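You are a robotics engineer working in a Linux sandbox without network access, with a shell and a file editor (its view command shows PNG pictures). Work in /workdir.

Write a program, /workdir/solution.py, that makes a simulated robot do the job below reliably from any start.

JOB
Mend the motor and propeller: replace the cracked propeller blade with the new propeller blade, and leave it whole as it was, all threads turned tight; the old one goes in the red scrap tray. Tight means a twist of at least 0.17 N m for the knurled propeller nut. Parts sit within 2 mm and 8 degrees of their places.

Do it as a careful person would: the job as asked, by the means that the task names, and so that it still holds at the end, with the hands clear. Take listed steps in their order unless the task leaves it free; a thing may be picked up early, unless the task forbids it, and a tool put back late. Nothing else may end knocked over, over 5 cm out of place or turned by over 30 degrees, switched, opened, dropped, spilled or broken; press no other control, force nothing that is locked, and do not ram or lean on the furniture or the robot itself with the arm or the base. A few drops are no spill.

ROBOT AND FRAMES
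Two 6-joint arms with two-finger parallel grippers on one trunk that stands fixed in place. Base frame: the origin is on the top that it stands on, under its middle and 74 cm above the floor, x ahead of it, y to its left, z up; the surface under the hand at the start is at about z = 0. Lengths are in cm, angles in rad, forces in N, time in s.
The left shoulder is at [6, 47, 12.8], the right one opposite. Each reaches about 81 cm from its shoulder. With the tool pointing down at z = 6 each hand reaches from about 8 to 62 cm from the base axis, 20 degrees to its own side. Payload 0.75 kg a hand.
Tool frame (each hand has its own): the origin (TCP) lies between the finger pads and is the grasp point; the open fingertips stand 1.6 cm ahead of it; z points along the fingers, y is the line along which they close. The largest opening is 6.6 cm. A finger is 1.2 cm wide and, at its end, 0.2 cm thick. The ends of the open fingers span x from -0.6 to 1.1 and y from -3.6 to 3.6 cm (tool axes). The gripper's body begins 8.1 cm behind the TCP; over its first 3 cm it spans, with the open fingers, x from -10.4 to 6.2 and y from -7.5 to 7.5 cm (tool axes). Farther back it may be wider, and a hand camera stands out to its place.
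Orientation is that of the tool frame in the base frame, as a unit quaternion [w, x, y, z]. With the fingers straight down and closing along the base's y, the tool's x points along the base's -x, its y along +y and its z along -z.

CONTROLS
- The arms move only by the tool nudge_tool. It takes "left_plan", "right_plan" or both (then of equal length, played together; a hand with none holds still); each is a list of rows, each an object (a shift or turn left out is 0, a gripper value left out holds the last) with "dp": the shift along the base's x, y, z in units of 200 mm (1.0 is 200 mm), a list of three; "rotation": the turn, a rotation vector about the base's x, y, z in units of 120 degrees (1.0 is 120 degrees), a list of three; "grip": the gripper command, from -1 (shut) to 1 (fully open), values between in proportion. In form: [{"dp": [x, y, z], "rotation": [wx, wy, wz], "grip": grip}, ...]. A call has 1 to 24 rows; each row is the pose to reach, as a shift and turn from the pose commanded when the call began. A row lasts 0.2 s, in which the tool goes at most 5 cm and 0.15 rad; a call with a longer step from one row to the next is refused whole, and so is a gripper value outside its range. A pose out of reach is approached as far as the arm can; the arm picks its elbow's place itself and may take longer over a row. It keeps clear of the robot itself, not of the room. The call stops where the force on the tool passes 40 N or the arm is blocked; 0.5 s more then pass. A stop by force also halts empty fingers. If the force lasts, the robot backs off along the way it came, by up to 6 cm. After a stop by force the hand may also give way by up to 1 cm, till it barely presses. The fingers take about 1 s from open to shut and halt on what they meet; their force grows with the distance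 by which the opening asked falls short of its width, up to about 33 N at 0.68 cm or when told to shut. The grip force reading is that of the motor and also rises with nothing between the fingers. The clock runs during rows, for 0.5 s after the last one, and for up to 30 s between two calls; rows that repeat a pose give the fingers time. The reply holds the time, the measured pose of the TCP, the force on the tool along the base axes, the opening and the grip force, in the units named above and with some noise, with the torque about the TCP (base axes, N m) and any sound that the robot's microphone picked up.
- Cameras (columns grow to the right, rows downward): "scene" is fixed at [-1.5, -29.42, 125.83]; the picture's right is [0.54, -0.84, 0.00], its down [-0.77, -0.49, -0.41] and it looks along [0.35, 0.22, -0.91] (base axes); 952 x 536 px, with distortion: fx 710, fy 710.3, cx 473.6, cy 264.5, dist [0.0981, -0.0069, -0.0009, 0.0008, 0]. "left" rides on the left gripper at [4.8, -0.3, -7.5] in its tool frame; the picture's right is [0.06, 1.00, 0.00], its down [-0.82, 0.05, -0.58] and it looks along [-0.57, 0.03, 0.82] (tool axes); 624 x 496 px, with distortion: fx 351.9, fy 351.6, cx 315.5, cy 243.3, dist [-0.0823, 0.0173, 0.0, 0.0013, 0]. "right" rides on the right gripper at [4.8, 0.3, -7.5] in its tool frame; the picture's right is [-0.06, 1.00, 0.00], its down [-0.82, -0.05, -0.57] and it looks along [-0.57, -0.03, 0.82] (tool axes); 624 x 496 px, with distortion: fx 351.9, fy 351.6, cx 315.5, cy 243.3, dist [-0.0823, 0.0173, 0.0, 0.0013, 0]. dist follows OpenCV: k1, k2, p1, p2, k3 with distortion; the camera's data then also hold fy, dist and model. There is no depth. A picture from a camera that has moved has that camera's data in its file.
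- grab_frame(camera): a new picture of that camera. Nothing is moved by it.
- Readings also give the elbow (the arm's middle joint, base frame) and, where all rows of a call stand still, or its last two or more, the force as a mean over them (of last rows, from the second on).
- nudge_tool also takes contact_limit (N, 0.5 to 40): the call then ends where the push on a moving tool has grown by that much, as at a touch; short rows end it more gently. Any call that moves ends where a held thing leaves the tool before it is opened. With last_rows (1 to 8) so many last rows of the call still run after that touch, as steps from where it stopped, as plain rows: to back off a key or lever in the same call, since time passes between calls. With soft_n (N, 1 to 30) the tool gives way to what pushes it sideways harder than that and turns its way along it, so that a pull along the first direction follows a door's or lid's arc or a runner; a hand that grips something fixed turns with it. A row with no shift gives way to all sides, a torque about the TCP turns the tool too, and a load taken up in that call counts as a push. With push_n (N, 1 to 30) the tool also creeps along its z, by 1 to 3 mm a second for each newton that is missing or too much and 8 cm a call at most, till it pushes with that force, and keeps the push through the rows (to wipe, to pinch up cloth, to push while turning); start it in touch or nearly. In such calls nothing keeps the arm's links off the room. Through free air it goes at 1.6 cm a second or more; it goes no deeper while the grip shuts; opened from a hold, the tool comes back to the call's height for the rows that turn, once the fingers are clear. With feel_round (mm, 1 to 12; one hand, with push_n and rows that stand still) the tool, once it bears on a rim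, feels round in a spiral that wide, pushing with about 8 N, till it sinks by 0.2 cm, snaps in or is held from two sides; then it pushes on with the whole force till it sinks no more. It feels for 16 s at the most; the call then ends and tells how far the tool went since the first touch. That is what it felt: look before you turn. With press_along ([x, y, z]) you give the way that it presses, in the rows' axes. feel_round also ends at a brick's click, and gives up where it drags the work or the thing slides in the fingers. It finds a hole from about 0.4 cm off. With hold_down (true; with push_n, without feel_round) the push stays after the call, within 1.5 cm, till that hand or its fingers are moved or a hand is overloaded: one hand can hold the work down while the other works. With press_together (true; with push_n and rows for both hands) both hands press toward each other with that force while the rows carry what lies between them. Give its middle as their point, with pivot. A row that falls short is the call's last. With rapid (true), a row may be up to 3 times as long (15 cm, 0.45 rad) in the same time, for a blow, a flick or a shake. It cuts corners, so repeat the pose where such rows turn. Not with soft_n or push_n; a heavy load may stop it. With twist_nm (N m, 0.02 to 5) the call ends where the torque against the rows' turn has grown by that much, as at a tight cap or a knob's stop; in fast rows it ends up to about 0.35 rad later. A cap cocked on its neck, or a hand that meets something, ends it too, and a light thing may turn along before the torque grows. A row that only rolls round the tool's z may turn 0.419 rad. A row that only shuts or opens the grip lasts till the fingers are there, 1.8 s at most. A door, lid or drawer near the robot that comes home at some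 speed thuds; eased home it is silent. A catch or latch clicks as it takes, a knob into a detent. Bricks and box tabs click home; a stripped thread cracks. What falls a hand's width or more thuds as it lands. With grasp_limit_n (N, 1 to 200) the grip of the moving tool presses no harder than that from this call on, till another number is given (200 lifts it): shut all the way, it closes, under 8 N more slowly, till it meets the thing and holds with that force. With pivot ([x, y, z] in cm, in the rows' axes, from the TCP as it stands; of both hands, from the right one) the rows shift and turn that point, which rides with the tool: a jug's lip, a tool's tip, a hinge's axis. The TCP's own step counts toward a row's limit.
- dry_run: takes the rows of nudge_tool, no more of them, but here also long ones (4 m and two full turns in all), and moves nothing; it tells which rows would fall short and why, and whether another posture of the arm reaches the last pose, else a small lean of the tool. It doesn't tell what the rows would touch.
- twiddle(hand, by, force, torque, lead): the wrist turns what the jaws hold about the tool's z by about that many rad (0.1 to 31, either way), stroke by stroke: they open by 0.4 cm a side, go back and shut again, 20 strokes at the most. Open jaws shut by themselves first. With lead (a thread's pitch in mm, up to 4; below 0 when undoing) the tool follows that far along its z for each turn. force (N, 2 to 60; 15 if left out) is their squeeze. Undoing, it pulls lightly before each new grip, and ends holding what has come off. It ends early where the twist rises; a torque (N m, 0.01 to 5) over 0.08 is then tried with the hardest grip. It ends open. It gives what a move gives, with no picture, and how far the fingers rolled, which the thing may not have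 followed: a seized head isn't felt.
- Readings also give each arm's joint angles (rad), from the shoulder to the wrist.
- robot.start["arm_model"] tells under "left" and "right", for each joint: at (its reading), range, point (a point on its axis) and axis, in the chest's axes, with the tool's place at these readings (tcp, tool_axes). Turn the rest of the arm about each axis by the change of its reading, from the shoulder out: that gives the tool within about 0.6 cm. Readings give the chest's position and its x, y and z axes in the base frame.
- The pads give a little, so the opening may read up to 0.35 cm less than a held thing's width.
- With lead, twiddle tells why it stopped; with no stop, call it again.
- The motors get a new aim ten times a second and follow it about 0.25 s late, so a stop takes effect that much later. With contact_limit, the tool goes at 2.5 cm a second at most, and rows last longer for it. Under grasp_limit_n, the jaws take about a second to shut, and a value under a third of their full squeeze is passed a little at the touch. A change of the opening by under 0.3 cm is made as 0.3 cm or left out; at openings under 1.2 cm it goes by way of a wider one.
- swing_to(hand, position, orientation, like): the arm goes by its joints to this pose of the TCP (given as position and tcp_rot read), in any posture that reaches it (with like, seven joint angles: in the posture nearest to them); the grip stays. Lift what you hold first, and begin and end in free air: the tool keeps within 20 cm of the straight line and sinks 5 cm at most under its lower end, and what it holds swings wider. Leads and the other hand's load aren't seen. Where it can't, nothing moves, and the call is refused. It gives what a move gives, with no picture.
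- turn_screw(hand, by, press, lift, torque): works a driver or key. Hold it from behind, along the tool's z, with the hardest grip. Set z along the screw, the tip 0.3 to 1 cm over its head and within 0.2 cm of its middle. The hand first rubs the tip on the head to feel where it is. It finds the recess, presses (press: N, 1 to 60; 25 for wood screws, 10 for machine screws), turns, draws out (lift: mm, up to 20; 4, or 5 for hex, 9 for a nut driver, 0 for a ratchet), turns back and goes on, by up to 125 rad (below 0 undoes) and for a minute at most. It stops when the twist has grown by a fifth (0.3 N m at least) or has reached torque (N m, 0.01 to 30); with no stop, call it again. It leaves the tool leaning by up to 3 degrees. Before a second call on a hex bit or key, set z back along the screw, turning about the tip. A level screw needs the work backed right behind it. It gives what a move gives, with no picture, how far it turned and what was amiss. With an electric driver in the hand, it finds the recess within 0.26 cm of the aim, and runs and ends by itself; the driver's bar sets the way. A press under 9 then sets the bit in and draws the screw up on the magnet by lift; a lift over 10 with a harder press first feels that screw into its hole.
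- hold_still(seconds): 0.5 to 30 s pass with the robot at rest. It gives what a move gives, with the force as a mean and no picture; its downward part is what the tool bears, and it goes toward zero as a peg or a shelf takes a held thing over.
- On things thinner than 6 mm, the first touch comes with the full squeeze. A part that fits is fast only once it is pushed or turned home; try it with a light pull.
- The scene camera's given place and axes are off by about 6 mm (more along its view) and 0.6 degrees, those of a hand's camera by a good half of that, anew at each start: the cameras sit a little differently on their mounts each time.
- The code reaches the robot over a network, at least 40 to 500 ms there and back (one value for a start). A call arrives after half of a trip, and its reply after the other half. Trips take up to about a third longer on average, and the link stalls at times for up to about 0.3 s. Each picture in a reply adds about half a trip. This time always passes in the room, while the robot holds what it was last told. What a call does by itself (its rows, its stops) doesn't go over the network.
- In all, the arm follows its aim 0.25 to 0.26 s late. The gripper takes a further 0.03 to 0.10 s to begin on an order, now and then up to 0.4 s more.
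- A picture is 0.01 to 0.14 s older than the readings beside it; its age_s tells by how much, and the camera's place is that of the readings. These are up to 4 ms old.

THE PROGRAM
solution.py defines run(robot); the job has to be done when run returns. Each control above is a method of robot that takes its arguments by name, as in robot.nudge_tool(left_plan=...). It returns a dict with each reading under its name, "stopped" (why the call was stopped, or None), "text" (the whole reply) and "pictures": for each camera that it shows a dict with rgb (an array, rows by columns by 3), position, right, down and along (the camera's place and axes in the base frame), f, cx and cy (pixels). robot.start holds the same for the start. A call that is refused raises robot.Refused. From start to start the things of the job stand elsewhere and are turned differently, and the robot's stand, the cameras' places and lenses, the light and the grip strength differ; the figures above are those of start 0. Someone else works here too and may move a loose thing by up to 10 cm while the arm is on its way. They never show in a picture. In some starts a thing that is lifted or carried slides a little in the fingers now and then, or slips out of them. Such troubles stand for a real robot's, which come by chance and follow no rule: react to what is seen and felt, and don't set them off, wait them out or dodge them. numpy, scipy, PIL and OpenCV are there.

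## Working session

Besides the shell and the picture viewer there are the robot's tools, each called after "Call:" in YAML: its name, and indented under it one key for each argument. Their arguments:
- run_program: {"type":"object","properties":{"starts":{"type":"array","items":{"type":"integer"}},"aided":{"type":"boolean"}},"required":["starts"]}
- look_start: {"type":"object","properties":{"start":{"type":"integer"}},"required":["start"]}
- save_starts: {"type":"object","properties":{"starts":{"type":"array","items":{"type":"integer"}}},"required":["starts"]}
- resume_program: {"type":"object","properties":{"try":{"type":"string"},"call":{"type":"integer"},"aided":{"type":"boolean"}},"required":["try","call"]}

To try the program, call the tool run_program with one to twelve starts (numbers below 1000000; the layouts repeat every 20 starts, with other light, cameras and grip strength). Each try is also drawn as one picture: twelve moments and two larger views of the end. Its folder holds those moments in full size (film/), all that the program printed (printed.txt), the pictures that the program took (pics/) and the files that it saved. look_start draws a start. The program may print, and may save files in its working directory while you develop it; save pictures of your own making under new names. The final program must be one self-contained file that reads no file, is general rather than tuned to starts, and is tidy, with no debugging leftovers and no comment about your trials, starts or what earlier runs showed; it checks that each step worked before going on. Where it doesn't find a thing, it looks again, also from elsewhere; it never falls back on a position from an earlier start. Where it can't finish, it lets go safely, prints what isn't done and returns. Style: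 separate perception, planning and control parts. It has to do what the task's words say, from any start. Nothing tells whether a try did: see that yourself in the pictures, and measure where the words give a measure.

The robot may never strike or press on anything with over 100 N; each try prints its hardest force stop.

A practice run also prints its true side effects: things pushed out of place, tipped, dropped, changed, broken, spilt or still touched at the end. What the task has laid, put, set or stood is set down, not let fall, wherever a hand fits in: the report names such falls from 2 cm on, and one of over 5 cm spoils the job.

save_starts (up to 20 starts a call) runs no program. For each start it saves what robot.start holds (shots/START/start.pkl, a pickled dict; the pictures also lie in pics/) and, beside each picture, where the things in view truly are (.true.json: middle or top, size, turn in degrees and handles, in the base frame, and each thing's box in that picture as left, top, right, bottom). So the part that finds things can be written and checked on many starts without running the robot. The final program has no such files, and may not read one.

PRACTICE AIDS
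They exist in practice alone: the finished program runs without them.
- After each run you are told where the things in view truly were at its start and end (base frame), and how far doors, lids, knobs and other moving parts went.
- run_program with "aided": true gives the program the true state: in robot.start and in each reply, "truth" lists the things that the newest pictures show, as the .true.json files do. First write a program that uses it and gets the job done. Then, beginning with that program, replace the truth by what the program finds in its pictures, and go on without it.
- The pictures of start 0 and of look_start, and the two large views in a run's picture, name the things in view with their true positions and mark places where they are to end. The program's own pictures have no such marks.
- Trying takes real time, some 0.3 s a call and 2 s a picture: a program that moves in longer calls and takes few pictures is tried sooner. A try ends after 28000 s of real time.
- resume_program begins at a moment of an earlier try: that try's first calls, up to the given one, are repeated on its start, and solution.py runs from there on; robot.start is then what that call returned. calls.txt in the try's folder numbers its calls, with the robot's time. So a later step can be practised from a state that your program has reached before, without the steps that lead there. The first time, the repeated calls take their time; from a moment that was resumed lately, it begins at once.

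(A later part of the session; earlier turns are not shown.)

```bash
        raise Unfinished(f'the {part.name} does not go onto the shaft')

    def put_on(self, part):
        hand = self.right
        if part in self.layout.places:
            self.thread(part, self.layout.slot)
            for _ in range(3):
                hand.ease(hand.pose.p + (part.seat - 0.4 - hand.carried.p[2]) * UP, 0.2)
                if hand.carried.p[2] < part.seat + 0.7:
                    break
            hand.grip(part.opening)
            hand.rise(SHAFT_TOP + 1.5 - hand.pinch[2])
        if self.expect_on_motor(part, part.seat).p[2] > part.seat + 0.3:
            raise Unfinished(f'the {part.name} does not go down onto its seat')

    def screw_on(self):
        hand, start = self.right, self.WORK_YAW + STROKE / 2
        if NUT in self.layout.places:
            self.thread(NUT, start)
            self.nut_turn = 0.0
        else:
            self.expect_on_motor(NUT, self.nut_foot)
            hand.roll(-STROKE / 2)
            self.regrip_nut(start)
        hand.thing = hand.held = None
        for _ in range(14):
            first = hand.q[5]
            tight = not hand.roll(STROKE, twist_nm=0.1) and self.tighten(first + STROKE)
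            stroke = hand.q[5] - first
            self.nut_turn += stroke
            hand.grip(3.8)
            if tight:
                break
            hand.roll(-stroke)
            self.regrip_nut(start)
        else:
            raise Unfinished('the nut does not get tight')
        hand.rise(3)
        if self.nut_turn < THREAD_TURN - 8:
            self.unscrew()
            raise Mishap('the nut has bound short of its seat')

    def regrip_nut(self, yaw):
        self.right.settle(self.over_nut(min(self.nut_foot, SHAFT_TOP - 0.2), yaw), across=0.12, upright=0.18)
        self.clasp(NUT)

    def tighten(self, end):
        """Turns the held nut on in small steps, up to this angle of the wrist; returns whether it is tight."""
        hand = self.right
        while hand.q[5] < end and hand.roll(0.1):
            if hand.moment[2] > TIGHT:
                return True
        return False

    def press_spinner(self):
        hand = self.right
        if SPINNER in self.layout.places:
            self.fetch(SPINNER)
        else:
            pose = self.expect_on_motor(SPINNER, SPINNER.seat)
            hand.settle(SPINNER.grasp(pose, self.WORK_YAW))
            self.clasp(SPINNER)
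            hand.thing, hand.held = SPINNER, hand.pose.inverse() @ pose
        aim = lambda foot, ahead=0.0: self.upright(foot, self.WORK_YAW, ahead)
        for ahead in PROBES:
            self.travel(hand, aim(SHAFT_TOP + 2))
            self.check_held(hand.look())
            hand.settle(aim(SPINNER.seat + 1.3, ahead), across=0.12, upright=0.2)
            hand.ease(aim(SPINNER.seat - 0.5, ahead).p, 0.1)
            if hand.carried.p[2] < SPINNER.seat + 0.45:
                if not hand.heard:
                    hand.ease(aim(SPINNER.seat - 0.5, ahead).p, 0.4, 32)
                if hand.heard:
                    break
            hand.bear_down(0)
            hand.pressing = None
        else:
            raise Unfinished('the spinner does not snap on')
        self.layout.motor_top = SPINNER.seat + SPINNER.height
        hand.bear_down(0)
        hand.pressing = None
        hand.grip(OPEN)
        hand.rise(6.5)
        self.expect_on_motor(SPINNER, SPINNER.seat)


E
cat > src/f_run.py <<'E'
def run(robot):
    job = Job(robot)
    steps = job.steps()
    for index, (_, step) in enumerate(steps):
        try:
            job.attempt(step)
        except (Unfinished, robot.Refused) as trouble:
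            print(f'Giving up: {trouble}. Not done: {"; ".join(name for name, _ in steps[index:])}.')
            job.give_up()
            return
    print('The propeller is mended.')
E
python3 - <<'E'
import os; os.chdir('/workdir')
exec(open('ed.py').read())
sub('a_dims','''HUB_TOP = 9.8''','''BELL_WIDTH, SHAFT_WIDTH = 4.1, 0.7      # as the fingers read them
HUB_TOP = 9.8''')
sub('a_dims','''how far the wrist turns the nut at a time
''','''how far the wrist turns the nut at a time
TIGHT = 0.31                            # N m at the wrist: the nut's 0.17 with room for friction and noise
PROBES = (0, 0, 0.08, -0.08, 0.16, -0.16)   # shifts along the line of sight at which a fit is tried
''')
# the pressing state is kept by the job, not by bear_down
sub('c_arm','''        self.pressing = force
''','')
sub('c_arm','''        self.pressing = None            # the force with which the hand bears down on the motor, while it holds that
''','')
sub('e_job','''            hand.bear_down(0)
            hand.pressing = None
''','''            hand.bear_down(0)
''')
sub('e_job','''        hand.bear_down(0)
        hand.pressing = None
''','''        hand.bear_down(0)
''')
sub('e_job','''        hand.pressing = None
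''','''        self.pressing = None
''')
sub('e_job','hand.pressing = 0','self.pressing = 0')
sub('e_job','self.left.pressing','self.pressing',0)
sub('e_job','if hand.pressing is not None:','if hand is self.left and self.pressing is not None:')
sub('e_job','return hand.bear_down(17)','return self.press(17)')
sub('e_job','        hand.bear_down(12)','        self.press(12)')
sub('e_job','''            self.left.bear_down(self.pressing)''','''            self.press(self.pressing)''')
sub('e_job','''    def hold_bell(self):''','''    def press(self, force):
        self.pressing = force
        self.left.bear_down(force)

    def hold_bell(self):''')
sub('e_job','''how far the nut is screwed on
''','''how far the nut is screwed on
        self.pressing = None            # the force with which the left hand bears down, while it is at the motor
''')
sub('c_arm','''    def look(self''','''    def find_bearings(self):
        """Finds the camera's seat on the hand and the rig's place, both from one picture; returns whether that worked."""
        picture = self.snap()
        mount = find_mount(picture, self.side, self.width)
        if mount is None:
            return False
        self.mount, picture.camera = mount, self.pose @ mount
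        axis = find_rig(picture, [35, 0], 35)
        if axis is None:
            return False
        self.errors[6:8] = axis[:2]
        self.look(fresh_rig_outline, (50, 35, 20, 12, 6, 3, 3))
        return True

    def look(self''')
E
cat > dev/harness.py <<'E'


import pickle,base64,sys,traceback,time,builtins
np.set_printoptions(suppress=True,linewidth=220,precision=2)
def ypr(R): return Rotation.from_matrix(R).as_euler('ZYX',degrees=True).round(1)
def LOG(*a,**k):
    with open('log.txt','a') as f: builtins.print(*[np.round(x,2) if isinstance(x,(float,np.floating)) else x for x in a],file=f,**k)
def SAY(*a): LOG(*a); builtins.print(*a)
print=SAY
class Proxy:
    def __init__(s,robot,n=0): s._r=robot; s.n=n; s.start=robot.start; s.Refused=robot.Refused; s.last=robot.start; s.truth=robot.start.get('truth'); s.t=0; s.pics=0
    def __getattr__(s,k):
        f=getattr(s._r,k)
        def g(**kw):
            s.n+=1; r=f(**kw)
            if r.get('truth'): s.truth=r['truth']
            if 't' in r: s.last=r; s.t=r['t']
            if k=='grab_frame': s.pics+=1
            else:
                with open('calls.pkl','ab') as fl: pickle.dump((s.n,k,{a:b for a,b in kw.items() if not a.endswith('plan')},{a:b for a,b in r.items() if a not in('text','pictures','truth')}),fl)
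            if r.get('stopped'): (LOG if 'torque' in r['stopped'] else SAY)('  STOP',s.n,r['stopped'][:80])
            if r.get('heard'): (LOG if r['heard'] in('pop','snap') else SAY)('  HEARD',s.n,r['heard'])
            ex=[l for l in r['text'].split('\n') if not l.startswith(('left','right','chest','t:','truth','taken','heard')) and l.strip()]
            if ex and not r.get('stopped'): LOG('  TEXT',s.n,'|'.join(ex)[:300])
            return r
        return g
    def __reduce__(s): return (type(None),())
def truth(job,*keys,out=LOG):
    T=job.right.robot.truth or []; ax=getattr(job,'true_axis',np.zeros(3)); o=''
    for t in T:
        if "centre" in t and any(k in t["name"] for k in keys): o+=f" | {t['name'].replace('propeller ','')[-7:]} {np.array(t['centre'])-ax} y{t.get('yaw'):.0f} t{t.get('tilt')}"
    if T: out('   T',o)
def _wrap(cls,name,after):
    f=getattr(cls,name); static=isinstance(cls.__dict__[name],staticmethod)
    def g(*a,**k):
        r=f(*a,**k); after(r,*a,**k); return r
    setattr(cls,name,staticmethod(g) if static else g)
_look=Hand.look
def _look2(h,*a,**k):
    q=h.q.copy(); p=h.pose.p; P=_look(h,*a,**k)
    d={k:v for k,v in P.__dict__.items() if k not in('rgb','clear','camera')}
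    d.update(camera=tuple(P.camera),tool=tuple(h.pose),width=h.width,truth=h.robot.truth,n=h.robot.n,k=h.robot.pics,side=h.side,creep=h.chain.pose(h.q).p-h.chain.pose(q).p,jump=h.pose.p-p,held=h.held and tuple(h.held),thing=h.thing and h.thing.name)
    with open('looks.pkl','ab') as f: pickle.dump(d,f)
    if np.linalg.norm(d['jump'])>0.5: LOG('  ',h.robot.n,'jump',d['jump'],P.agreeing)
    return P
Hand.look=_look2
_wrap(Arm,'grip',lambda r,h,w: w==0 and LOG('  ',h.robot.n,'grip',h.side[0],h.width))
_wrap(Arm,'ease',lambda r,h,p,*a,**k: LOG('  ',h.robot.n,'ease',r,'err',h.pose.p-p,'push',h.push,'thing' if h.thing else 'pinch',h.carried.p if h.thing else h.pinch))
_wrap(Arm,'settle',lambda r,h,p,*a,**k: r or LOG('  ',h.robot.n,'UNSETTLED',h.pose.p-p.p,h.force))
_wrap(Arm,'roll',lambda r,h,a,**k: a==0.1 and LOG('  ',h.robot.n,'twist',h.q[5],h.moment[2]))
_wrap(Arm,'bear_down',lambda r,h,f: LOG('  ',h.robot.n,'bear',f,h.force))
_wrap(Bench,'see',lambda r,j,h,t,g,half: LOG('  ',h.robot.n,'see',t.name,half,r and (r.p,round(np.degrees(r.yaw)))))
_wrap(Bench,'feel_floor',lambda r,h,t,p,tool: LOG('  ',h.robot.n,'floor',r.p-p.p))
_wrap(Job,'find_on_motor',lambda r,j,t,z: LOG('  ',j.right.robot.n,'on motor',t.name,r and r.p))
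_wrap(Job,'find_hub',lambda r,j,P: LOG('  ',j.right.robot.n,'hub',j.hub.p,np.degrees(j.hub.yaw)))
_wrap(Job,'check_held',lambda r,j,P: LOG('  ',j.right.robot.n,'held',j.right.held.p,ypr(j.right.carried.R),'shaft',j.shaft))
_wrap(Job,'look_down',lambda r,j,*a: LOG('  ',j.right.robot.n,'blades',np.degrees(r)))
_wrap(Job,'screw_on',lambda r,j: LOG('   nut turn',j.nut_turn))
def _things(): return {t.name:t for t in globals().values() if isinstance(t,(Disc,Blade,Tray))}
def _pack(o):
    if isinstance(o,(Hand,Chain,Job,Layout)): return ('obj',type(o).__name__,{k:_pack(v) for k,v in o.__dict__.items() if k not in('robot','other')})
    if isinstance(o,(Disc,Blade,Tray)): return ('part',o.name)
    if isinstance(o,Pose): return ('pose',tuple(o))
    if type(o) is dict: return ('dict',[(_pack(k),_pack(v)) for k,v in o.items()])
    return ('raw',o)
def _unpack(d,robot):
    if d[0]=='raw': return d[1]
    if d[0]=='pose': return Pose(*d[1])
    if d[0]=='part': return _things()[d[1]]
    if d[0]=='dict': return {_unpack(k,robot):_unpack(v,robot) for k,v in d[1]}
    o=object.__new__(globals()[d[1]]); o.__dict__.update({k:_unpack(v,robot) for k,v in d[2].items()}); o.robot=robot; return o
def checkpoint(job,k):
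    pickle.dump((job.right.robot.n,k,_pack(job)),open(f'cp_{k}.pkl','wb'))
def begin(robot):
    if 'STATE' in globals() and robot.start['t']>0:
        n,k,d=pickle.loads(base64.b64decode(STATE)); job=_unpack(d,Proxy(robot,n)); job.left.other,job.right.other=job.right,job.left; return job,k
    job=Job(Proxy(robot))
    for t in robot.start.get('truth') or []:
        if t['name']=='motor stand': job.true_axis=np.r_[t['centre'][:2],0]
    return job,0
def drive(robot,stop=99,after=None):
    job,first=begin(robot); r=job.right.robot
    for k,(name,step) in enumerate(job.steps()):
        if k<first or k>=stop: continue
        checkpoint(job,k); LOG(f'[{k}] {name} #{r.n} t{r.t:.0f} p{r.pics}')
        try: job.attempt(step)
        except Exception as e:
            SAY('FAILED',k,r.n,repr(e),'|'.join(f'{f.name}:{f.lineno}' for f in traceback.extract_tb(e.__traceback__))); return job
        if after: after(job,k)
    checkpoint(job,min(stop,len(job.steps()))); SAY(f'END #{r.n} t{r.t:.0f} p{r.pics}')
    return job
E
cat > body.py <<'E'
def run(robot):
    drive(robot,99,lambda job,k: truth(job,'ller blade','propeller hub','bell') if k in (2,9,11,13,16,21) else None)
E
./mk.sh; python3 -m pyflakes solution.py 2>/dev/null | head -20
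```

```text
(no output)
```

```bash
cd /workdir && ls && wc -l src/*.py && cat body.py && cat mk.sh && cat dev/harness.py
```

```text
an1.py
an10.py
an11.py
an12.py
an13.py
an14.py
an15.py
an16.py
an17.py
an18.py
an19.py
an2.py
an3.py
an4.py
an5.py
an6.py
an7.py
an8.py
an9.py
body.py
cl.py
cq.py
dev
dev.py
dev1.py
dev2.py
dv.py
ed.py
ex.py
fing.py
fz.py
kin0.py
lib0.py
mk.sh
mont.py
pics
plot.py
runs
sh.py
shots
solution.py
src
src_old
start0
tau.py
tmp
tr.py
trm.py
v.py
vis0.py
vis1.py
  107 src/a_base.py
   30 src/a_dims.py
  229 src/b1_pic.py
  102 src/b2_rig.py
  211 src/b3_things.py
  115 src/b4_plan.py
  307 src/c_arm.py
  120 src/d_bench.py
  503 src/e_job.py
   11 src/f_run.py
 1735 total
def run(robot):
    drive(robot,99,lambda job,k: truth(job,'ller blade','propeller hub','bell') if k in (2,9,11,13,16,21) else None)
#!/bin/bash
# mk.sh [run_dir checkpoint]
( cat src/[a-z]*.py dev/harness.py; if [ -n "$1" ]; then echo "STATE='$(base64 -w0 runs/$1*/cp_$2.pkl)'"; fi; cat body.py ) > solution.py && python3 -c "import solution"


import pickle,base64,sys,traceback,time,builtins
np.set_printoptions(suppress=True,linewidth=220,precision=2)
def ypr(R): return Rotation.from_matrix(R).as_euler('ZYX',degrees=True).round(1)
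def LOG(*a,**k):
    with open('log.txt','a') as f: builtins.print(*[np.round(x,2) if isinstance(x,(float,np.floating)) else x for x in a],file=f,**k)
def SAY(*a): LOG(*a); builtins.print(*a)
print=SAY
class Proxy:
    def __init__(s,robot,n=0): s._r=robot; s.n=n; s.start=robot.start; s.Refused=robot.Refused; s.last=robot.start; s.truth=robot.start.get('truth'); s.t=0; s.pics=0
    def __getattr__(s,k):
        f=getattr(s._r,k)
        def g(**kw):
            s.n+=1; r=f(**kw)
            if r.get('truth'): s.truth=r['truth']
            if 't' in r: s.last=r; s.t=r['t']
            if k=='grab_frame': s.pics+=1
            else:
                with open('calls.pkl','ab') as fl: pickle.dump((s.n,k,{a:b for a,b in kw.items() if not a.endswith('plan')},{a:b for a,b in r.items() if a not in('text','pictures','truth')}),fl)
            if r.get('stopped'): (LOG if 'torque' in r['stopped'] else SAY)('  STOP',s.n,r['stopped'][:80])
            if r.get('heard'): (LOG if r['heard'] in('pop','snap') else SAY)('  HEARD',s.n,r['heard'])
            ex=[l for l in r['text'].split('\n') if not l.startswith(('left','right','chest','t:','truth','taken','heard')) and l.strip()]
            if ex and not r.get('stopped'): LOG('  TEXT',s.n,'|'.join(ex)[:300])
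            return r
        return g
    def __reduce__(s): return (type(None),())
def truth(job,*keys,out=LOG):
    T=job.right.robot.truth or []; ax=getattr(job,'true_axis',np.zeros(3)); o=''
    for t in T:
        if "centre" in t and any(k in t["name"] for k in keys): o+=f" | {t['name'].replace('propeller ','')[-7:]} {np.array(t['centre'])-ax} y{t.get('yaw'):.0f} t{t.get('tilt')}"
    if T: out('   T',o)
def _wrap(cls,name,after):
    f=getattr(cls,name); static=isinstance(cls.__dict__[name],staticmethod)
    def g(*a,**k):
        r=f(*a,**k); after(r,*a,**k); return r
    setattr(cls,name,staticmethod(g) if static else g)
_look=Hand.look
def _look2(h,*a,**k):
    q=h.q.copy(); p=h.pose.p; P=_look(h,*a,**k)
    d={k:v for k,v in P.__dict__.items() if k not in('rgb','clear','camera')}
    d.update(camera=tuple(P.camera),tool=tuple(h.pose),width=h.width,truth=h.robot.truth,n=h.robot.n,k=h.robot.pics,side=h.side,creep=h.chain.pose(h.q).p-h.chain.pose(q).p,jump=h.pose.p-p,held=h.held and tuple(h.held),thing=h.thing and h.thing.name)
    with open('looks.pkl','ab') as f: pickle.dump(d,f)
    if np.linalg.norm(d['jump'])>0.5: LOG('  ',h.robot.n,'jump',d['jump'],P.agreeing)
    return P
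Hand.look=_look2
_wrap(Arm,'grip',lambda r,h,w: w==0 and LOG('  ',h.robot.n,'grip',h.side[0],h.width))
_wrap(Arm,'ease',lambda r,h,p,*a,**k: LOG('  ',h.robot.n,'ease',r,'err',h.pose.p-p,'push',h.push,'thing' if h.thing else 'pinch',h.carried.p if h.thing else h.pinch))
_wrap(Arm,'settle',lambda r,h,p,*a,**k: r or LOG('  ',h.robot.n,'UNSETTLED',h.pose.p-p.p,h.force))
_wrap(Arm,'roll',lambda r,h,a,**k: a==0.1 and LOG('  ',h.robot.n,'twist',h.q[5],h.moment[2]))
_wrap(Arm,'bear_down',lambda r,h,f: LOG('  ',h.robot.n,'bear',f,h.force))
_wrap(Bench,'see',lambda r,j,h,t,g,half: LOG('  ',h.robot.n,'see',t.name,half,r and (r.p,round(np.degrees(r.yaw)))))
_wrap(Bench,'feel_floor',lambda r,h,t,p,tool: LOG('  ',h.robot.n,'floor',r.p-p.p))
_wrap(Job,'find_on_motor',lambda r,j,t,z: LOG('  ',j.right.robot.n,'on motor',t.name,r and r.p))
_wrap(Job,'find_hub',lambda r,j,P: LOG('  ',j.right.robot.n,'hub',j.hub.p,np.degrees(j.hub.yaw)))
_wrap(Job,'check_held',lambda r,j,P: LOG('  ',j.right.robot.n,'held',j.right.held.p,ypr(j.right.carried.R),'shaft',j.shaft))
_wrap(Job,'look_down',lambda r,j,*a: LOG('  ',j.right.robot.n,'blades',np.degrees(r)))
_wrap(Job,'screw_on',lambda r,j: LOG('   nut turn',j.nut_turn))
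def _things(): return {t.name:t for t in globals().values() if isinstance(t,(Disc,Blade,Tray))}
def _pack(o):
    if isinstance(o,(Hand,Chain,Job,Layout)): return ('obj',type(o).__name__,{k:_pack(v) for k,v in o.__dict__.items() if k not in('robot','other')})
    if isinstance(o,(Disc,Blade,Tray)): return ('part',o.name)
    if isinstance(o,Pose): return ('pose',tuple(o))
    if type(o) is dict: return ('dict',[(_pack(k),_pack(v)) for k,v in o.items()])
    return ('raw',o)
def _unpack(d,robot):
    if d[0]=='raw': return d[1]
    if d[0]=='pose': return Pose(*d[1])
    if d[0]=='part': return _things()[d[1]]
    if d[0]=='dict': return {_unpack(k,robot):_unpack(v,robot) for k,v in d[1]}
    o=object.__new__(globals()[d[1]]); o.__dict__.update({k:_unpack(v,robot) for k,v in d[2].items()}); o.robot=robot; return o
def checkpoint(job,k):
    pickle.dump((job.right.robot.n,k,_pack(job)),open(f'cp_{k}.pkl','wb'))
def begin(robot):
    if 'STATE' in globals() and robot.start['t']>0:
        n,k,d=pickle.loads(base64.b64decode(STATE)); job=_unpack(d,Proxy(robot,n)); job.left.other,job.right.other=job.right,job.left; return job,k
    job=Job(Proxy(robot))
    for t in robot.start.get('truth') or []:
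        if t['name']=='motor stand': job.true_axis=np.r_[t['centre'][:2],0]
    return job,0
def drive(robot,stop=99,after=None):
    job,first=begin(robot); r=job.right.robot
    for k,(name,step) in enumerate(job.steps()):
        if k<first or k>=stop: continue
        checkpoint(job,k); LOG(f'[{k}] {name} #{r.n} t{r.t:.0f} p{r.pics}')
        try: job.attempt(step)
        except Exception as e:
            SAY('FAILED',k,r.n,repr(e),'|'.join(f'{f.name}:{f.lineno}' for f in traceback.extract_tb(e.__traceback__))); return job
        if after: after(job,k)
    checkpoint(job,min(stop,len(job.steps()))); SAY(f'END #{r.n} t{r.t:.0f} p{r.pics}')
    return job
```

```bash
cd /workdir && cat src/a_base.py src/a_dims.py src/c_arm.py
```

```text
"""Replaces the cracked blade of a model propeller.

The right hand takes the propeller apart and builds it up again; the left hand
holds the motor bell against pulling and twisting and fetches the new blade.
All places are found with the hand cameras and are given in the rig frame: its
origin lies on the table under the motor's axis, its axes run along the board.
Lengths are in cm, angles in rad, forces in N.
"""
from collections import namedtuple
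from itertools import islice

import cv2
import numpy as np
from scipy.spatial.transform import Rotation

# ---------------------------------------------------------------------------
# Geometry
# ---------------------------------------------------------------------------
DEG = np.pi / 180
UP = np.array([0.0, 0.0, 1.0])


def turn(vector):
    return Rotation.from_rotvec(vector).as_matrix()


def turn_of(matrix):
    return Rotation.from_matrix(matrix).as_rotvec()


def yawed(angle):
    return turn([0, 0, angle])


def heading(angle):
    return np.array([np.cos(angle), np.sin(angle), 0.0])


def bearing(vector):
    return np.arctan2(vector[1], vector[0])


def wrapped(angle):
    return (angle + np.pi) % (2 * np.pi) - np.pi


def unit(vector):
    return vector / (np.linalg.norm(vector, axis=-1, keepdims=True) + 1e-12)


def at_height(place, z):
    return np.array([place[0], place[1], z])


def ramp(value, zero, one):
    """0 at `zero`, 1 at `one`, level beyond."""
    return np.clip((value - zero) / (one - zero), 0, 1)


def tool_facing(yaw, dip=90 * DEG):
    """Tool axes with the fingers pointing `dip` below the bearing `yaw`."""
    return yawed(yaw) @ turn([0, dip - np.pi / 2, 0]) @ np.diag([-1.0, 1.0, -1.0])


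class Pose(namedtuple('Pose', 'p R')):
    """A place and axes."""

    def __matmul__(self, other):
        return Pose(self.p + self.R @ other.p, self.R @ other.R)

    def inverse(self):
        return Pose(-self.R.T @ self.p, self.R.T)

    def shifted(self, shift):
        return Pose(self.p + shift, self.R)

    def carry(self, points):
        return self.p + np.asarray(points) @ self.R.T

    @property
    def yaw(self):
        return bearing(self.R[:, 0])


def level(place, yaw=0.0):
    return Pose(np.array(place, float), yawed(yaw))


def between(start, end, length, angle):
    """Poses that lead straight from start to end in steps no longer than this length and angle."""
    shift, spin = end.p - start.p, turn_of(end.R @ start.R.T)
    count = int(max(np.linalg.norm(shift) / length, np.linalg.norm(spin) / angle)) + 1
    return [Pose(start.p + shift * k / count, turn(spin * k / count) @ start.R) for k in range(1, count + 1)]


class Unfinished(Exception):
    """A step of the job cannot be done."""


class NoRoom(Unfinished):
    """A hand cannot get to where it is needed."""


class Mishap(Exception):
    """A step of the job has gone wrong and is worth another try."""


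# ---------------------------------------------------------------------------
# Dimensions
# ---------------------------------------------------------------------------
FINGER = np.array([[-1.574, 0.403, -2.5], [-0.101, -0.017, 1.472], [0.875, 0.032, 1.602], [1.551, 1.775, -2.0]])
PINCH = np.array([0.33, 0.0, 1.55])     # the middle between the fingertips, in the tool frame
CORNER = FINGER[2] * [1, 0, 1]          # the same for their corners on the camera's side
OPEN = 6.6
BOARD = (-13.0, 21.0, 28.0)             # near edge, far edge, half width
BOARD_TOP = 1.2
BELL_WIDTH, SHAFT_WIDTH = 4.1, 0.7      # as the fingers read them
HUB_TOP = 9.8
SHAFT_TOP = 13.0
PIN = 1.36                              # a blade pin's distance from the axis
THREAD_LEAD = 0.15 / (2 * np.pi)        # cm a radian
THREAD_TURN = 38.0                      # how far the nut turns from the shaft's end to its seat
STROKE = 5.2                            # how far the wrist turns the nut at a time
TIGHT = 0.31                            # N m at the wrist: the nut's 0.17 with room for friction and noise
PROBES = (0, 0, 0.08, -0.08, 0.16, -0.16)   # shifts along the line of sight at which a fit is tried


def pinching(point, R):
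    """The tool's pose with the middle between the fingertips at `point`."""
    return Pose(point - R @ PINCH, R)


def floor_at(place):
    """The height of the board, or of the table beside it."""
    return BOARD_TOP * float(BOARD[0] < place[0] < BOARD[1] and abs(place[1]) < BOARD[2])


# ---------------------------------------------------------------------------
# Control: arms and hands
# ---------------------------------------------------------------------------
class Chain:
    """Kinematics of one arm in the base frame."""
    JOINTS = [0, 1, 3, 4, 5, 6]

    def __init__(self, start, side):
        model, chest = start['arm_model'][side], np.array(start['chest position'])
        self.home = np.array(model['at'])[self.JOINTS]
        self.range = np.array(model['range'])[self.JOINTS]
        self.points = np.array(model['point'])[self.JOINTS] + chest
        self.axes = unit(np.array(model['axis'])[self.JOINTS])
        self.tcp = np.array(model['tcp']) + chest
        self.tool = Rotation.from_matrix(np.array(model['tool_axes']).T).as_matrix()
        self.roll_sign = np.sign(self.axes[5] @ self.tool[:, 2])

    def forward(self, q):
        """The tool's pose and the Jacobian."""
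        axes, points, R, t = [], [], np.eye(3), np.zeros(3)
        for axis, point, own in zip(self.axes, self.points, turn(self.axes * (q - self.home)[:, None])):
            axes.append(R @ axis)
            points.append(R @ point + t)
            t, R = t + R @ (point - own @ point), R @ own
        p = R @ self.tcp + t
        return Pose(p, R @ self.tool), np.vstack([np.cross(axes, p - np.array(points)).T, np.transpose(axes)])

    def pose(self, q):
        return self.forward(q)[0]

    def solve(self, pose, q, shoulder_fixed=False):
        """Joint angles near q for a pose; with a fixed shoulder the place counts before the axes."""
        q, weight = np.array(q, float), np.repeat([1.0, 1.0 if shoulder_fixed else 20.0], 3)
        for _ in range(40):
            now, J = self.forward(q)
            J = J * weight[:, None]
            if shoulder_fixed:
                J[:, 1] = 0
            error = np.r_[pose.p - now.p, turn_of(pose.R @ now.R.T)] * weight
            step = np.linalg.solve(J.T @ J + 0.02 * np.eye(6), J.T @ error)
            q += step * min(1.0, 0.25 / (np.abs(step).max() + 1e-12))
            if np.abs(step).max() < 2e-5:
                break
        return q


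class Arm:
    """One arm, moved in the rig frame with its joints' friction and offsets made good."""
    DEAD_BAND = np.array([0.002, 0.02, 0.0, 0.002, 0.0, 0.002])
    STIFFNESS = np.repeat([25000.0, 11000.0], 3)    # N cm a radian
    FRICTION = 110.0                    # of the shoulder, in N cm
    WRIST = 20.0                        # its distance behind the TCP
    TOUCH = 3.5                         # the least push that stands out from the noise

    def __init__(self, robot, side):
        self.robot, self.side = robot, side
        self.chain = Chain(robot.start, side)
        self.other = None               # the robot's other arm
        self.thing = self.held = None   # what the hand carries, and its pose in the tool frame
        self.errors = np.zeros(9)       # joint offsets, then the rig's x, y and yaw in the base frame
        self.take(robot.start)
        self.reset_aim()

    def take(self, reply):
        read = lambda name: reply[f'{self.side}_{name}']
        w, x, y, z = read('tcp_rot')
        self.q = self.chain.solve(Pose(np.array(read('position')), Rotation.from_quat([x, y, z, w]).as_matrix()),
                                  np.array(read('joint angles'))[Chain.JOINTS])
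        self.width, self.force, self.moment = read('gripper_width'), np.array(read('ft_force')), np.array(read('moment'))
        self.heard = reply.get('heard') or ''

    def reset_aim(self):
        """Takes the command to be the one that just keeps the arm where it is."""
        self.trim = np.zeros(6)         # how far each joint's command has to lead
        self.way = np.zeros(6)          # the way each joint was last sent
        self.aim = self.chain.pose(self.q + self.sag(self.q))

    def pose_at(self, q, errors=None):
        errors = self.errors if errors is None else errors
        return level(at_height(errors[6:8], 0), errors[8]).inverse() @ self.chain.pose(q + errors[:6])

    def joints_for(self, pose, near, shoulder_fixed=False):
        return self.chain.solve(self.rig @ pose, near + self.errors[:6], shoulder_fixed) - self.errors[:6]

    @property
    def rig(self):
        """The rig's pose in the base frame."""
        return level(at_height(self.errors[6:8], 0), self.errors[8])

    @property
    def pose(self):
        return self.pose_at(self.q)

    @property
    def pinch(self):
        return self.pose.carry(PINCH)

    @property
    def shoulder(self):
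        return self.rig.inverse().carry(self.chain.points[0])

    @property
    def push(self):
        """The upward force on a sinking tool as the shoulder feels it; the elbow's friction does not show in that."""
        pose, J = self.chain.forward(self.q)
        lever = J[:3, 1] - np.cross(J[3:, 1], self.WRIST * pose.R[:, 2])
        return (lever @ self.force + self.FRICTION) / lever[2]

    def posture_for(self, pose):
        """Joint angles for a pose, with the elbow up and the forearm not turned over."""
        near = self.chain.home.copy()
        near[0] = bearing(pose.p - self.shoulder) * np.sign(self.chain.axes[0, 2])
        if pose.R[2, 2] > -0.7:
            near[1:] = 0.4, 2.1, 0, -0.8, 0
        near[5] = wrapped(near[5] + self.chain.roll_sign * turn_of(self.pose_at(near).R.T @ pose.R)[2])
        q = self.joints_for(pose, near)
        if abs(wrapped(q[3])) > np.pi / 2:
            q = self.joints_for(pose, q * [1, 1, 1, 1, -1, 1] + [0, 0, 0, np.pi, 0, np.pi])
        return np.r_[q[:3], wrapped(q[3:])]

    def reaches(self, pose, margin=0.05):
        q = self.posture_for(pose)
        inside = np.all((q > self.chain.range[:, 0] + margin) & (q < self.chain.range[:, 1] - margin))
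        return inside and np.linalg.norm(self.pose_at(q).p - pose.p) < 0.05

    def within_reach(self, pose):
        """The pose, or the same leaning outward about the fingertips just as far as it takes to reach it."""
        pinch = pose.carry(PINCH)
        hinge = unit(np.cross(pinch - self.shoulder, UP))
        leaning = [pinching(pinch, turn(hinge * lean) @ pose.R) for lean in np.arange(0, 41, 2) * DEG]
        return next(filter(self.reaches, leaning), pose)

    def sag(self, q):
        """The part of the command that bears the arm's weight."""
        return np.array([0, -0.00047, -0.0001, 0, 0, 0]) * np.linalg.norm((self.chain.pose(q).p - self.chain.points[0])[:2])

    def lead(self, q):
        """Command minus joint angles at rest."""
        return self.sag(q) + self.way * self.DEAD_BAND + self.trim

    def anchor(self):
        """Gives the arm an absolute command, from which the later shifts are counted."""
        self.reset_aim()
        x, y, z, w = Rotation.from_matrix(self.aim.R).as_quat()
        self.take(self.robot.swing_to(hand=self.side, position=self.aim.p.tolist(), orientation=[w, x, y, z]))

    def play(self, poses, width=None, **options):
        """Sends commanded poses, given in the base frame, as rows; returns False if the robot stopped on the way."""
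        for first in range(0, len(poses), 24):
            part = poses[first:first + 24]
            rows = [{'dp': ((p - self.aim.p) / 20).tolist(),
                     'rotation': (turn_of(R @ self.aim.R.T) / (120 * DEG)).tolist()} for p, R in part]
            if width is not None:
                for row in rows:
                    row['grip'] = float(np.clip(width / 3.3 - 1, -1, 1))
            reply = self.robot.nudge_tool(**{f'{self.side}_plan': rows}, **options)
            self.aim, stopped = part[-1], reply['stopped'] or ''
            for arm in (self, self.other):
                arm.take(reply)
                if stopped:
                    arm.reset_aim()
            if 'left the tool' in stopped or (self.thing and self.width < 0.6 * self.thing.width):
                raise Mishap('a part has slipped out of the fingers')
            if stopped:
                return False
        return True

    def follow(self, path, shoulder_fixed=False, learn=True, rest=0, **options):
        """Leads the joints through a list of angles."""
        poses, last, previous = [], self.q, self.aim
        for q in path:
            moving = np.abs(q - last) > 0.001
            self.way = np.where(moving, np.sign(q - last), self.way)
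            last = np.where(moving, q, last)
            if shoulder_fixed:
                self.way[1] = 0
            pose = self.chain.pose(q + self.lead(q))
            poses += between(previous, pose, 4.8, 0.145)
            previous = pose
        done = self.play(poses + poses[-1:] * rest, **options)
        if done and learn:
            self.trim = np.clip(self.trim + 0.35 * np.clip(path[-1] - self.q, -0.02, 0.02), -0.04, 0.04)
        return done

    def move(self, pose, step=3.0, **options):
        """A straight move; a short one leaves the shoulder where it sticks if the tool stays true enough."""
        lean = turn_of(self.pose_at(self.joints_for(pose, self.q, True)).R @ pose.R.T)
        fixed = np.linalg.norm(pose.p - self.pose.p) < 4 and np.linalg.norm(lean) < 0.8 * DEG
        path = [self.q]
        for stage in between(self.pose, pose, step, 0.12):
            path.append(self.joints_for(stage, path[-1], fixed))
        return self.follow(path[1:], fixed, **options)

    def swing(self, pose, **options):
        """A move by the joints, which is safe where the wrist passes through straight or has far to roll."""
        goal = self.posture_for(pose)
        count = int(np.abs(goal - self.q).max() / 0.1) + 1
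        return self.follow([self.q + (goal - self.q) * k / count for k in range(1, count + 1)], **options)

    def settle(self, pose, across=0.1, upright=0.1, tries=10, **options):
        """Moves to a pose, or as low as the hand can go there, and corrects until the readings agree with it."""
        for left in range(tries, -1, -1):
            if left < tries and self.push > self.TOUCH and pose.p[2] < self.pose.p[2]:
                pose = Pose(at_height(pose.p, self.pose.p[2] + 0.03), pose.R)
            error = pose.p - self.pose.p
            if (np.linalg.norm(error[:2]) < across and abs(error[2]) < upright
                    and np.linalg.norm(turn_of(pose.R @ self.pose.R.T)) < 1.5 * DEG):
                return True
            if not left or not self.move(pose, rest=1, **{'step': 1.5, **options}):
                return False

    def ease(self, p, across, push=TOUCH):
        """Lowers the TCP to p with the shoulder alone, while the wrist keeps it in line with p to within `across`.

        Returns False if the hand bears on something with this push, or sets off a sound, before it is there.
        """
        command = self.chain.solve(self.aim, self.q)
        for _ in range(45):
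            error = self.rig.R @ (p - self.pose.p)
            slack = 0.017 + (self.sag(self.q) + self.q - command)[1]
            if error[2] > 0 or slack < -0.03 - 0.002 * push:
                break
            if np.linalg.norm(error[:2]) > across / 2:
                slope = self.chain.forward(self.q + self.errors[:6])[1]
                command[3:5] += np.clip(0.3 * np.linalg.solve(slope[:2, 3:5], error[:2]), -0.005, 0.005)
            if np.linalg.norm(error[:2]) < across:
                command[1] += max(slack, 0.005)
            if not self.play([self.chain.pose(command)] * 2) or self.push > push or self.heard:
                break
        return self.pose.p[2] < p[2]

    def bear_down(self, force):
        """Presses straight down, with about this force, on the fixed thing that the hand holds."""
        command = self.q + self.sag(self.q) - force * self.chain.forward(self.q)[1][2] / self.STIFFNESS
        command[1] += 0.014 * (force > 0)
        self.play(between(self.aim, self.chain.pose(command), 1.0, 0.1))

    def roll(self, angle, step=0.4, **options):
        """Turns the last joint alone."""
        count = int(abs(angle) / step) + 1
        poses = [self.aim @ level(np.zeros(3), angle * k / count) for k in range(1, count + 1)]
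        half = count // 2 if abs(angle) > 3 else 0
        return (not half or self.play(poses[:half], **options)) and self.play(poses[half:], **options)

    def grip(self, width):
        self.thing = self.held = None
        self.play([self.aim], width)

    def rise(self, height, **options):
        self.move(self.pose.shifted(height * UP), learn=False, **options)

    @property
    def carried(self):
        """The pose of the thing in the hand."""
        return self.pose @ self.held

    @property
    def load(self):
        """Points, in the tool frame, on the outline of what the hand carries."""
        return self.held.carry(self.thing.body) if self.thing else np.zeros((0, 3))


class Hand(Arm):
    """An arm that learns from its camera where it truly is."""
    DRIFT = np.diag(np.r_[[0.004] * 6, 0.03, 0.03, 0.001] ** 2)

    def __init__(self, robot, side):
        super().__init__(robot, side)
        self.mount = given_mount(side)
        self.spread = np.diag(np.r_[[0.04] * 6, 1.5, 1.5, 0.06] ** 2)
        read, shown = self.chain.pose(self.q), Picture(robot.start['pictures'][side]).camera @ self.mount.inverse()
        self.bias = Pose(read.p - shown.p, read.R @ shown.R.T)

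    def snap(self):
        """A new picture, placed in the rig frame; its camera data also tell how far the arm has crept."""
        picture = Picture(self.robot.grab_frame(camera=self.side)['pictures'][self.side])
        shown = picture.camera @ given_mount(self.side).inverse()
        self.q = self.chain.solve(Pose(shown.p + self.bias.p, self.bias.R @ shown.R), self.q)
        picture.camera = self.pose @ self.mount
        return picture

    def find_bearings(self):
        """Finds the camera's seat on the hand and the rig's place, both from one picture; returns whether that worked."""
        picture = self.snap()
        mount = find_mount(picture, self.side, self.width)
        if mount is None:
            return False
        self.mount, picture.camera = mount, self.pose @ mount
        axis = find_rig(picture, [35, 0], 35)
        if axis is None:
            return False
        self.errors[6:8] = axis[:2]
        self.look(fresh_rig_outline, (50, 35, 20, 12, 6, 3, 3))
        return True

    def look(self, outline=rig_outline, reaches=(12, 6, 3, 3)):
        """A new picture with the fingers hidden; the rig's edges in it correct the hand's pose."""
        picture, root = self.snap(), np.linalg.cholesky(self.spread + self.DRIFT)
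        for corners in finger_bodies(self.width):
            picture.hide(self.pose.carry(corners))
        camera = lambda x: self.pose_at(self.q, self.errors + root @ x) @ self.mount
        x, spread, picture.agreeing = fit_outline(picture, outline, camera, 9, reaches)
        picture.camera = camera(x)
        self.errors, self.spread = self.errors + root @ x, root @ spread @ root.T
        return picture
```

```bash
cd /workdir && cat src/d_bench.py src/f_run.py
```

```text
# ---------------------------------------------------------------------------
# Control: finding, fetching and setting down things
# ---------------------------------------------------------------------------
def holds(hand, thing):
    """Whether the shut fingers have this thing between them; their tips give the more, the less of them bites."""
    return -0.12 * thing.width - 0.03 < hand.width - thing.width < 0.18


class Bench:
    """Both hands at the board."""

    def __init__(self, robot):
        self.left, self.right = Hand(robot, 'left'), Hand(robot, 'right')
        self.left.other, self.right.other = self.right, self.left
        self.layout = Layout()

    def get_bearings(self):
        """Each hand finds its camera's seat and the motor, from where it stands or from round about."""
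        for hand in (self.left, self.right):
            hand.anchor()
            start = hand.pose
            for shift in ([0, 0, 0], [-6, 0, 4], [0, np.sign(start.p[1]) * 8, 4], [6, 0, 4], [-12, 0, 8]):
                if any(shift):
                    hand.move(start.shifted(shift))
                if hand.find_bearings():
                    break
            else:
                raise Unfinished('the motor is nowhere to be seen')

    def travel(self, hand, goal, width=None):
        """Takes the hand to a pose, over all that stands in the way."""
        goal = hand.within_reach(goal)
        if np.linalg.norm((goal.p - hand.pose.p)[:2]) > 1.5 or np.linalg.norm(turn_of(goal.R @ hand.pose.R.T)) > 15 * DEG:
            start, end = self.layout.route(hand, goal)
            if start.p[2] > hand.pose.p[2] + 0.3:
                hand.move(start)
            hand.swing(end, width=width)
            if end.p[2] < goal.p[2] + 0.3:
                return
        hand.move(goal, width=width)

    def withdraw(self, hand):
        """Takes a hand out of the other one's way."""
        rest = ([0.0, 26, 21], -90 * DEG) if hand is self.left else ([-8.0, -22, 21], 30 * DEG)
        if np.linalg.norm(hand.pose.p - rest[0]) > 3:
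            self.travel(hand, Pose(np.array(rest[0]), tool_facing(rest[1])), width=OPEN)

    def see(self, hand, thing, guess, half):
        """A lying thing's pose within ±half of `guess` from where the hand is, or None."""
        picture = hand.look()
        for corners in rig_bodies(self.layout.slot, self.layout.motor_top):
            picture.hide(corners)
        pose = find_lying(picture, thing, guess, half)
        if pose is not None:
            self.layout.note(thing, pose)
        return pose

    def search(self, hand, thing, guess, views=14):
        """Looks over the board for a thing, first round the point `guess`; returns whether it was found."""
        self.layout.places.pop(thing, None)
        for place, station in islice(self.layout.stations(hand, guess), views):
            self.travel(hand, station, width=None if hand.thing else OPEN)
            if self.see(hand, thing, level(place), 20) is not None:
                return True
        return False

    def find(self, hand, thing, guess):
        if not self.search(hand, thing, guess):
            raise Unfinished(f'the {thing.name} is nowhere to be seen')

    def pick(self, hand, thing, grasps):
        """Lifts a lying thing; grasps lists sets of arguments for thing.grasp, the best first."""
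        for _ in range(8):
            known, choice = self.layout.places[thing], self.layout.grasp_for(hand, thing, grasps)
            grasp = lambda pose: thing.grasp(pose, *choice)
            self.travel(hand, grasp(known).shifted((thing.height + 2.0) * UP), width=thing.opening)
            pose = self.see(hand, thing, known, 3)
            if pose is None:
                self.find(hand, thing, known.carry([thing.middle, 0, 0]))
                continue
            if np.linalg.norm(pose.p - known.p) > 0.8 or abs(wrapped(pose.yaw - known.yaw)) > 8 * DEG:
                continue
            hand.settle(grasp(pose).shifted((thing.height + 0.3) * UP), across=0.2, upright=0.4)
            pose = self.see(hand, thing, pose, 1)
            if pose is None:
                continue
            pose = self.feel_floor(hand, thing, pose, grasp(pose))
            hand.settle(grasp(pose), across=0.12, upright=0.1)
            held = hand.pose.inverse() @ pose
            hand.grip(0)
            if holds(hand, thing):
                del self.layout.places[thing]
                hand.thing, hand.held = thing, Pose(held.p * [1, 0, 1], held.R)
                hand.move(hand.pose.shifted(2.5 * UP), step=1.5)
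                return
            hand.grip(thing.opening)
            hand.rise(thing.height + 2.0)
        raise Unfinished(f'the fingers cannot get hold of the {thing.name}')

    @staticmethod
    def feel_floor(hand, thing, pose, tool):
        """Lowers the open fingers on both sides of a thing just seen till they touch; returns its pose as that corrects it."""
        floor, sight = pose.p[2] - thing.origin, pose.p - (hand.pose @ hand.mount).p
        clearance = lambda tool: tool.carry(FINGER[1:3])[:, 2].min() - floor
        hand.settle(tool.shifted((0.55 - clearance(tool)) * UP), across=0.2, upright=0.3)
        hand.ease(tool.p - 1.2 * UP, 0.3)
        return pose.shifted(sight / sight[2] * np.clip(clearance(hand.pose), -0.6, 0.6))

    def set_down(self, hand, tool):
        """Carries a thing to where the tool has this pose, lowers it till it rests and lets go."""
        thing = hand.thing
        self.travel(hand, tool.shifted(2.5 * UP))
        hand.look()
        hand.settle(tool.shifted(0.8 * UP), across=0.3, upright=0.3)
        hand.ease(tool.p - 1.5 * UP, 0.6)
        self.layout.note(thing, hand.carried)
        hand.grip(thing.opening)
        hand.rise(thing.height + 2.0)


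def run(robot):
    job = Job(robot)
    steps = job.steps()
    for index, (_, step) in enumerate(steps):
        try:
            job.attempt(step)
        except (Unfinished, robot.Refused) as trouble:
            print(f'Giving up: {trouble}. Not done: {"; ".join(name for name, _ in steps[index:])}.')
            job.give_up()
            return
    print('The propeller is mended.')
```

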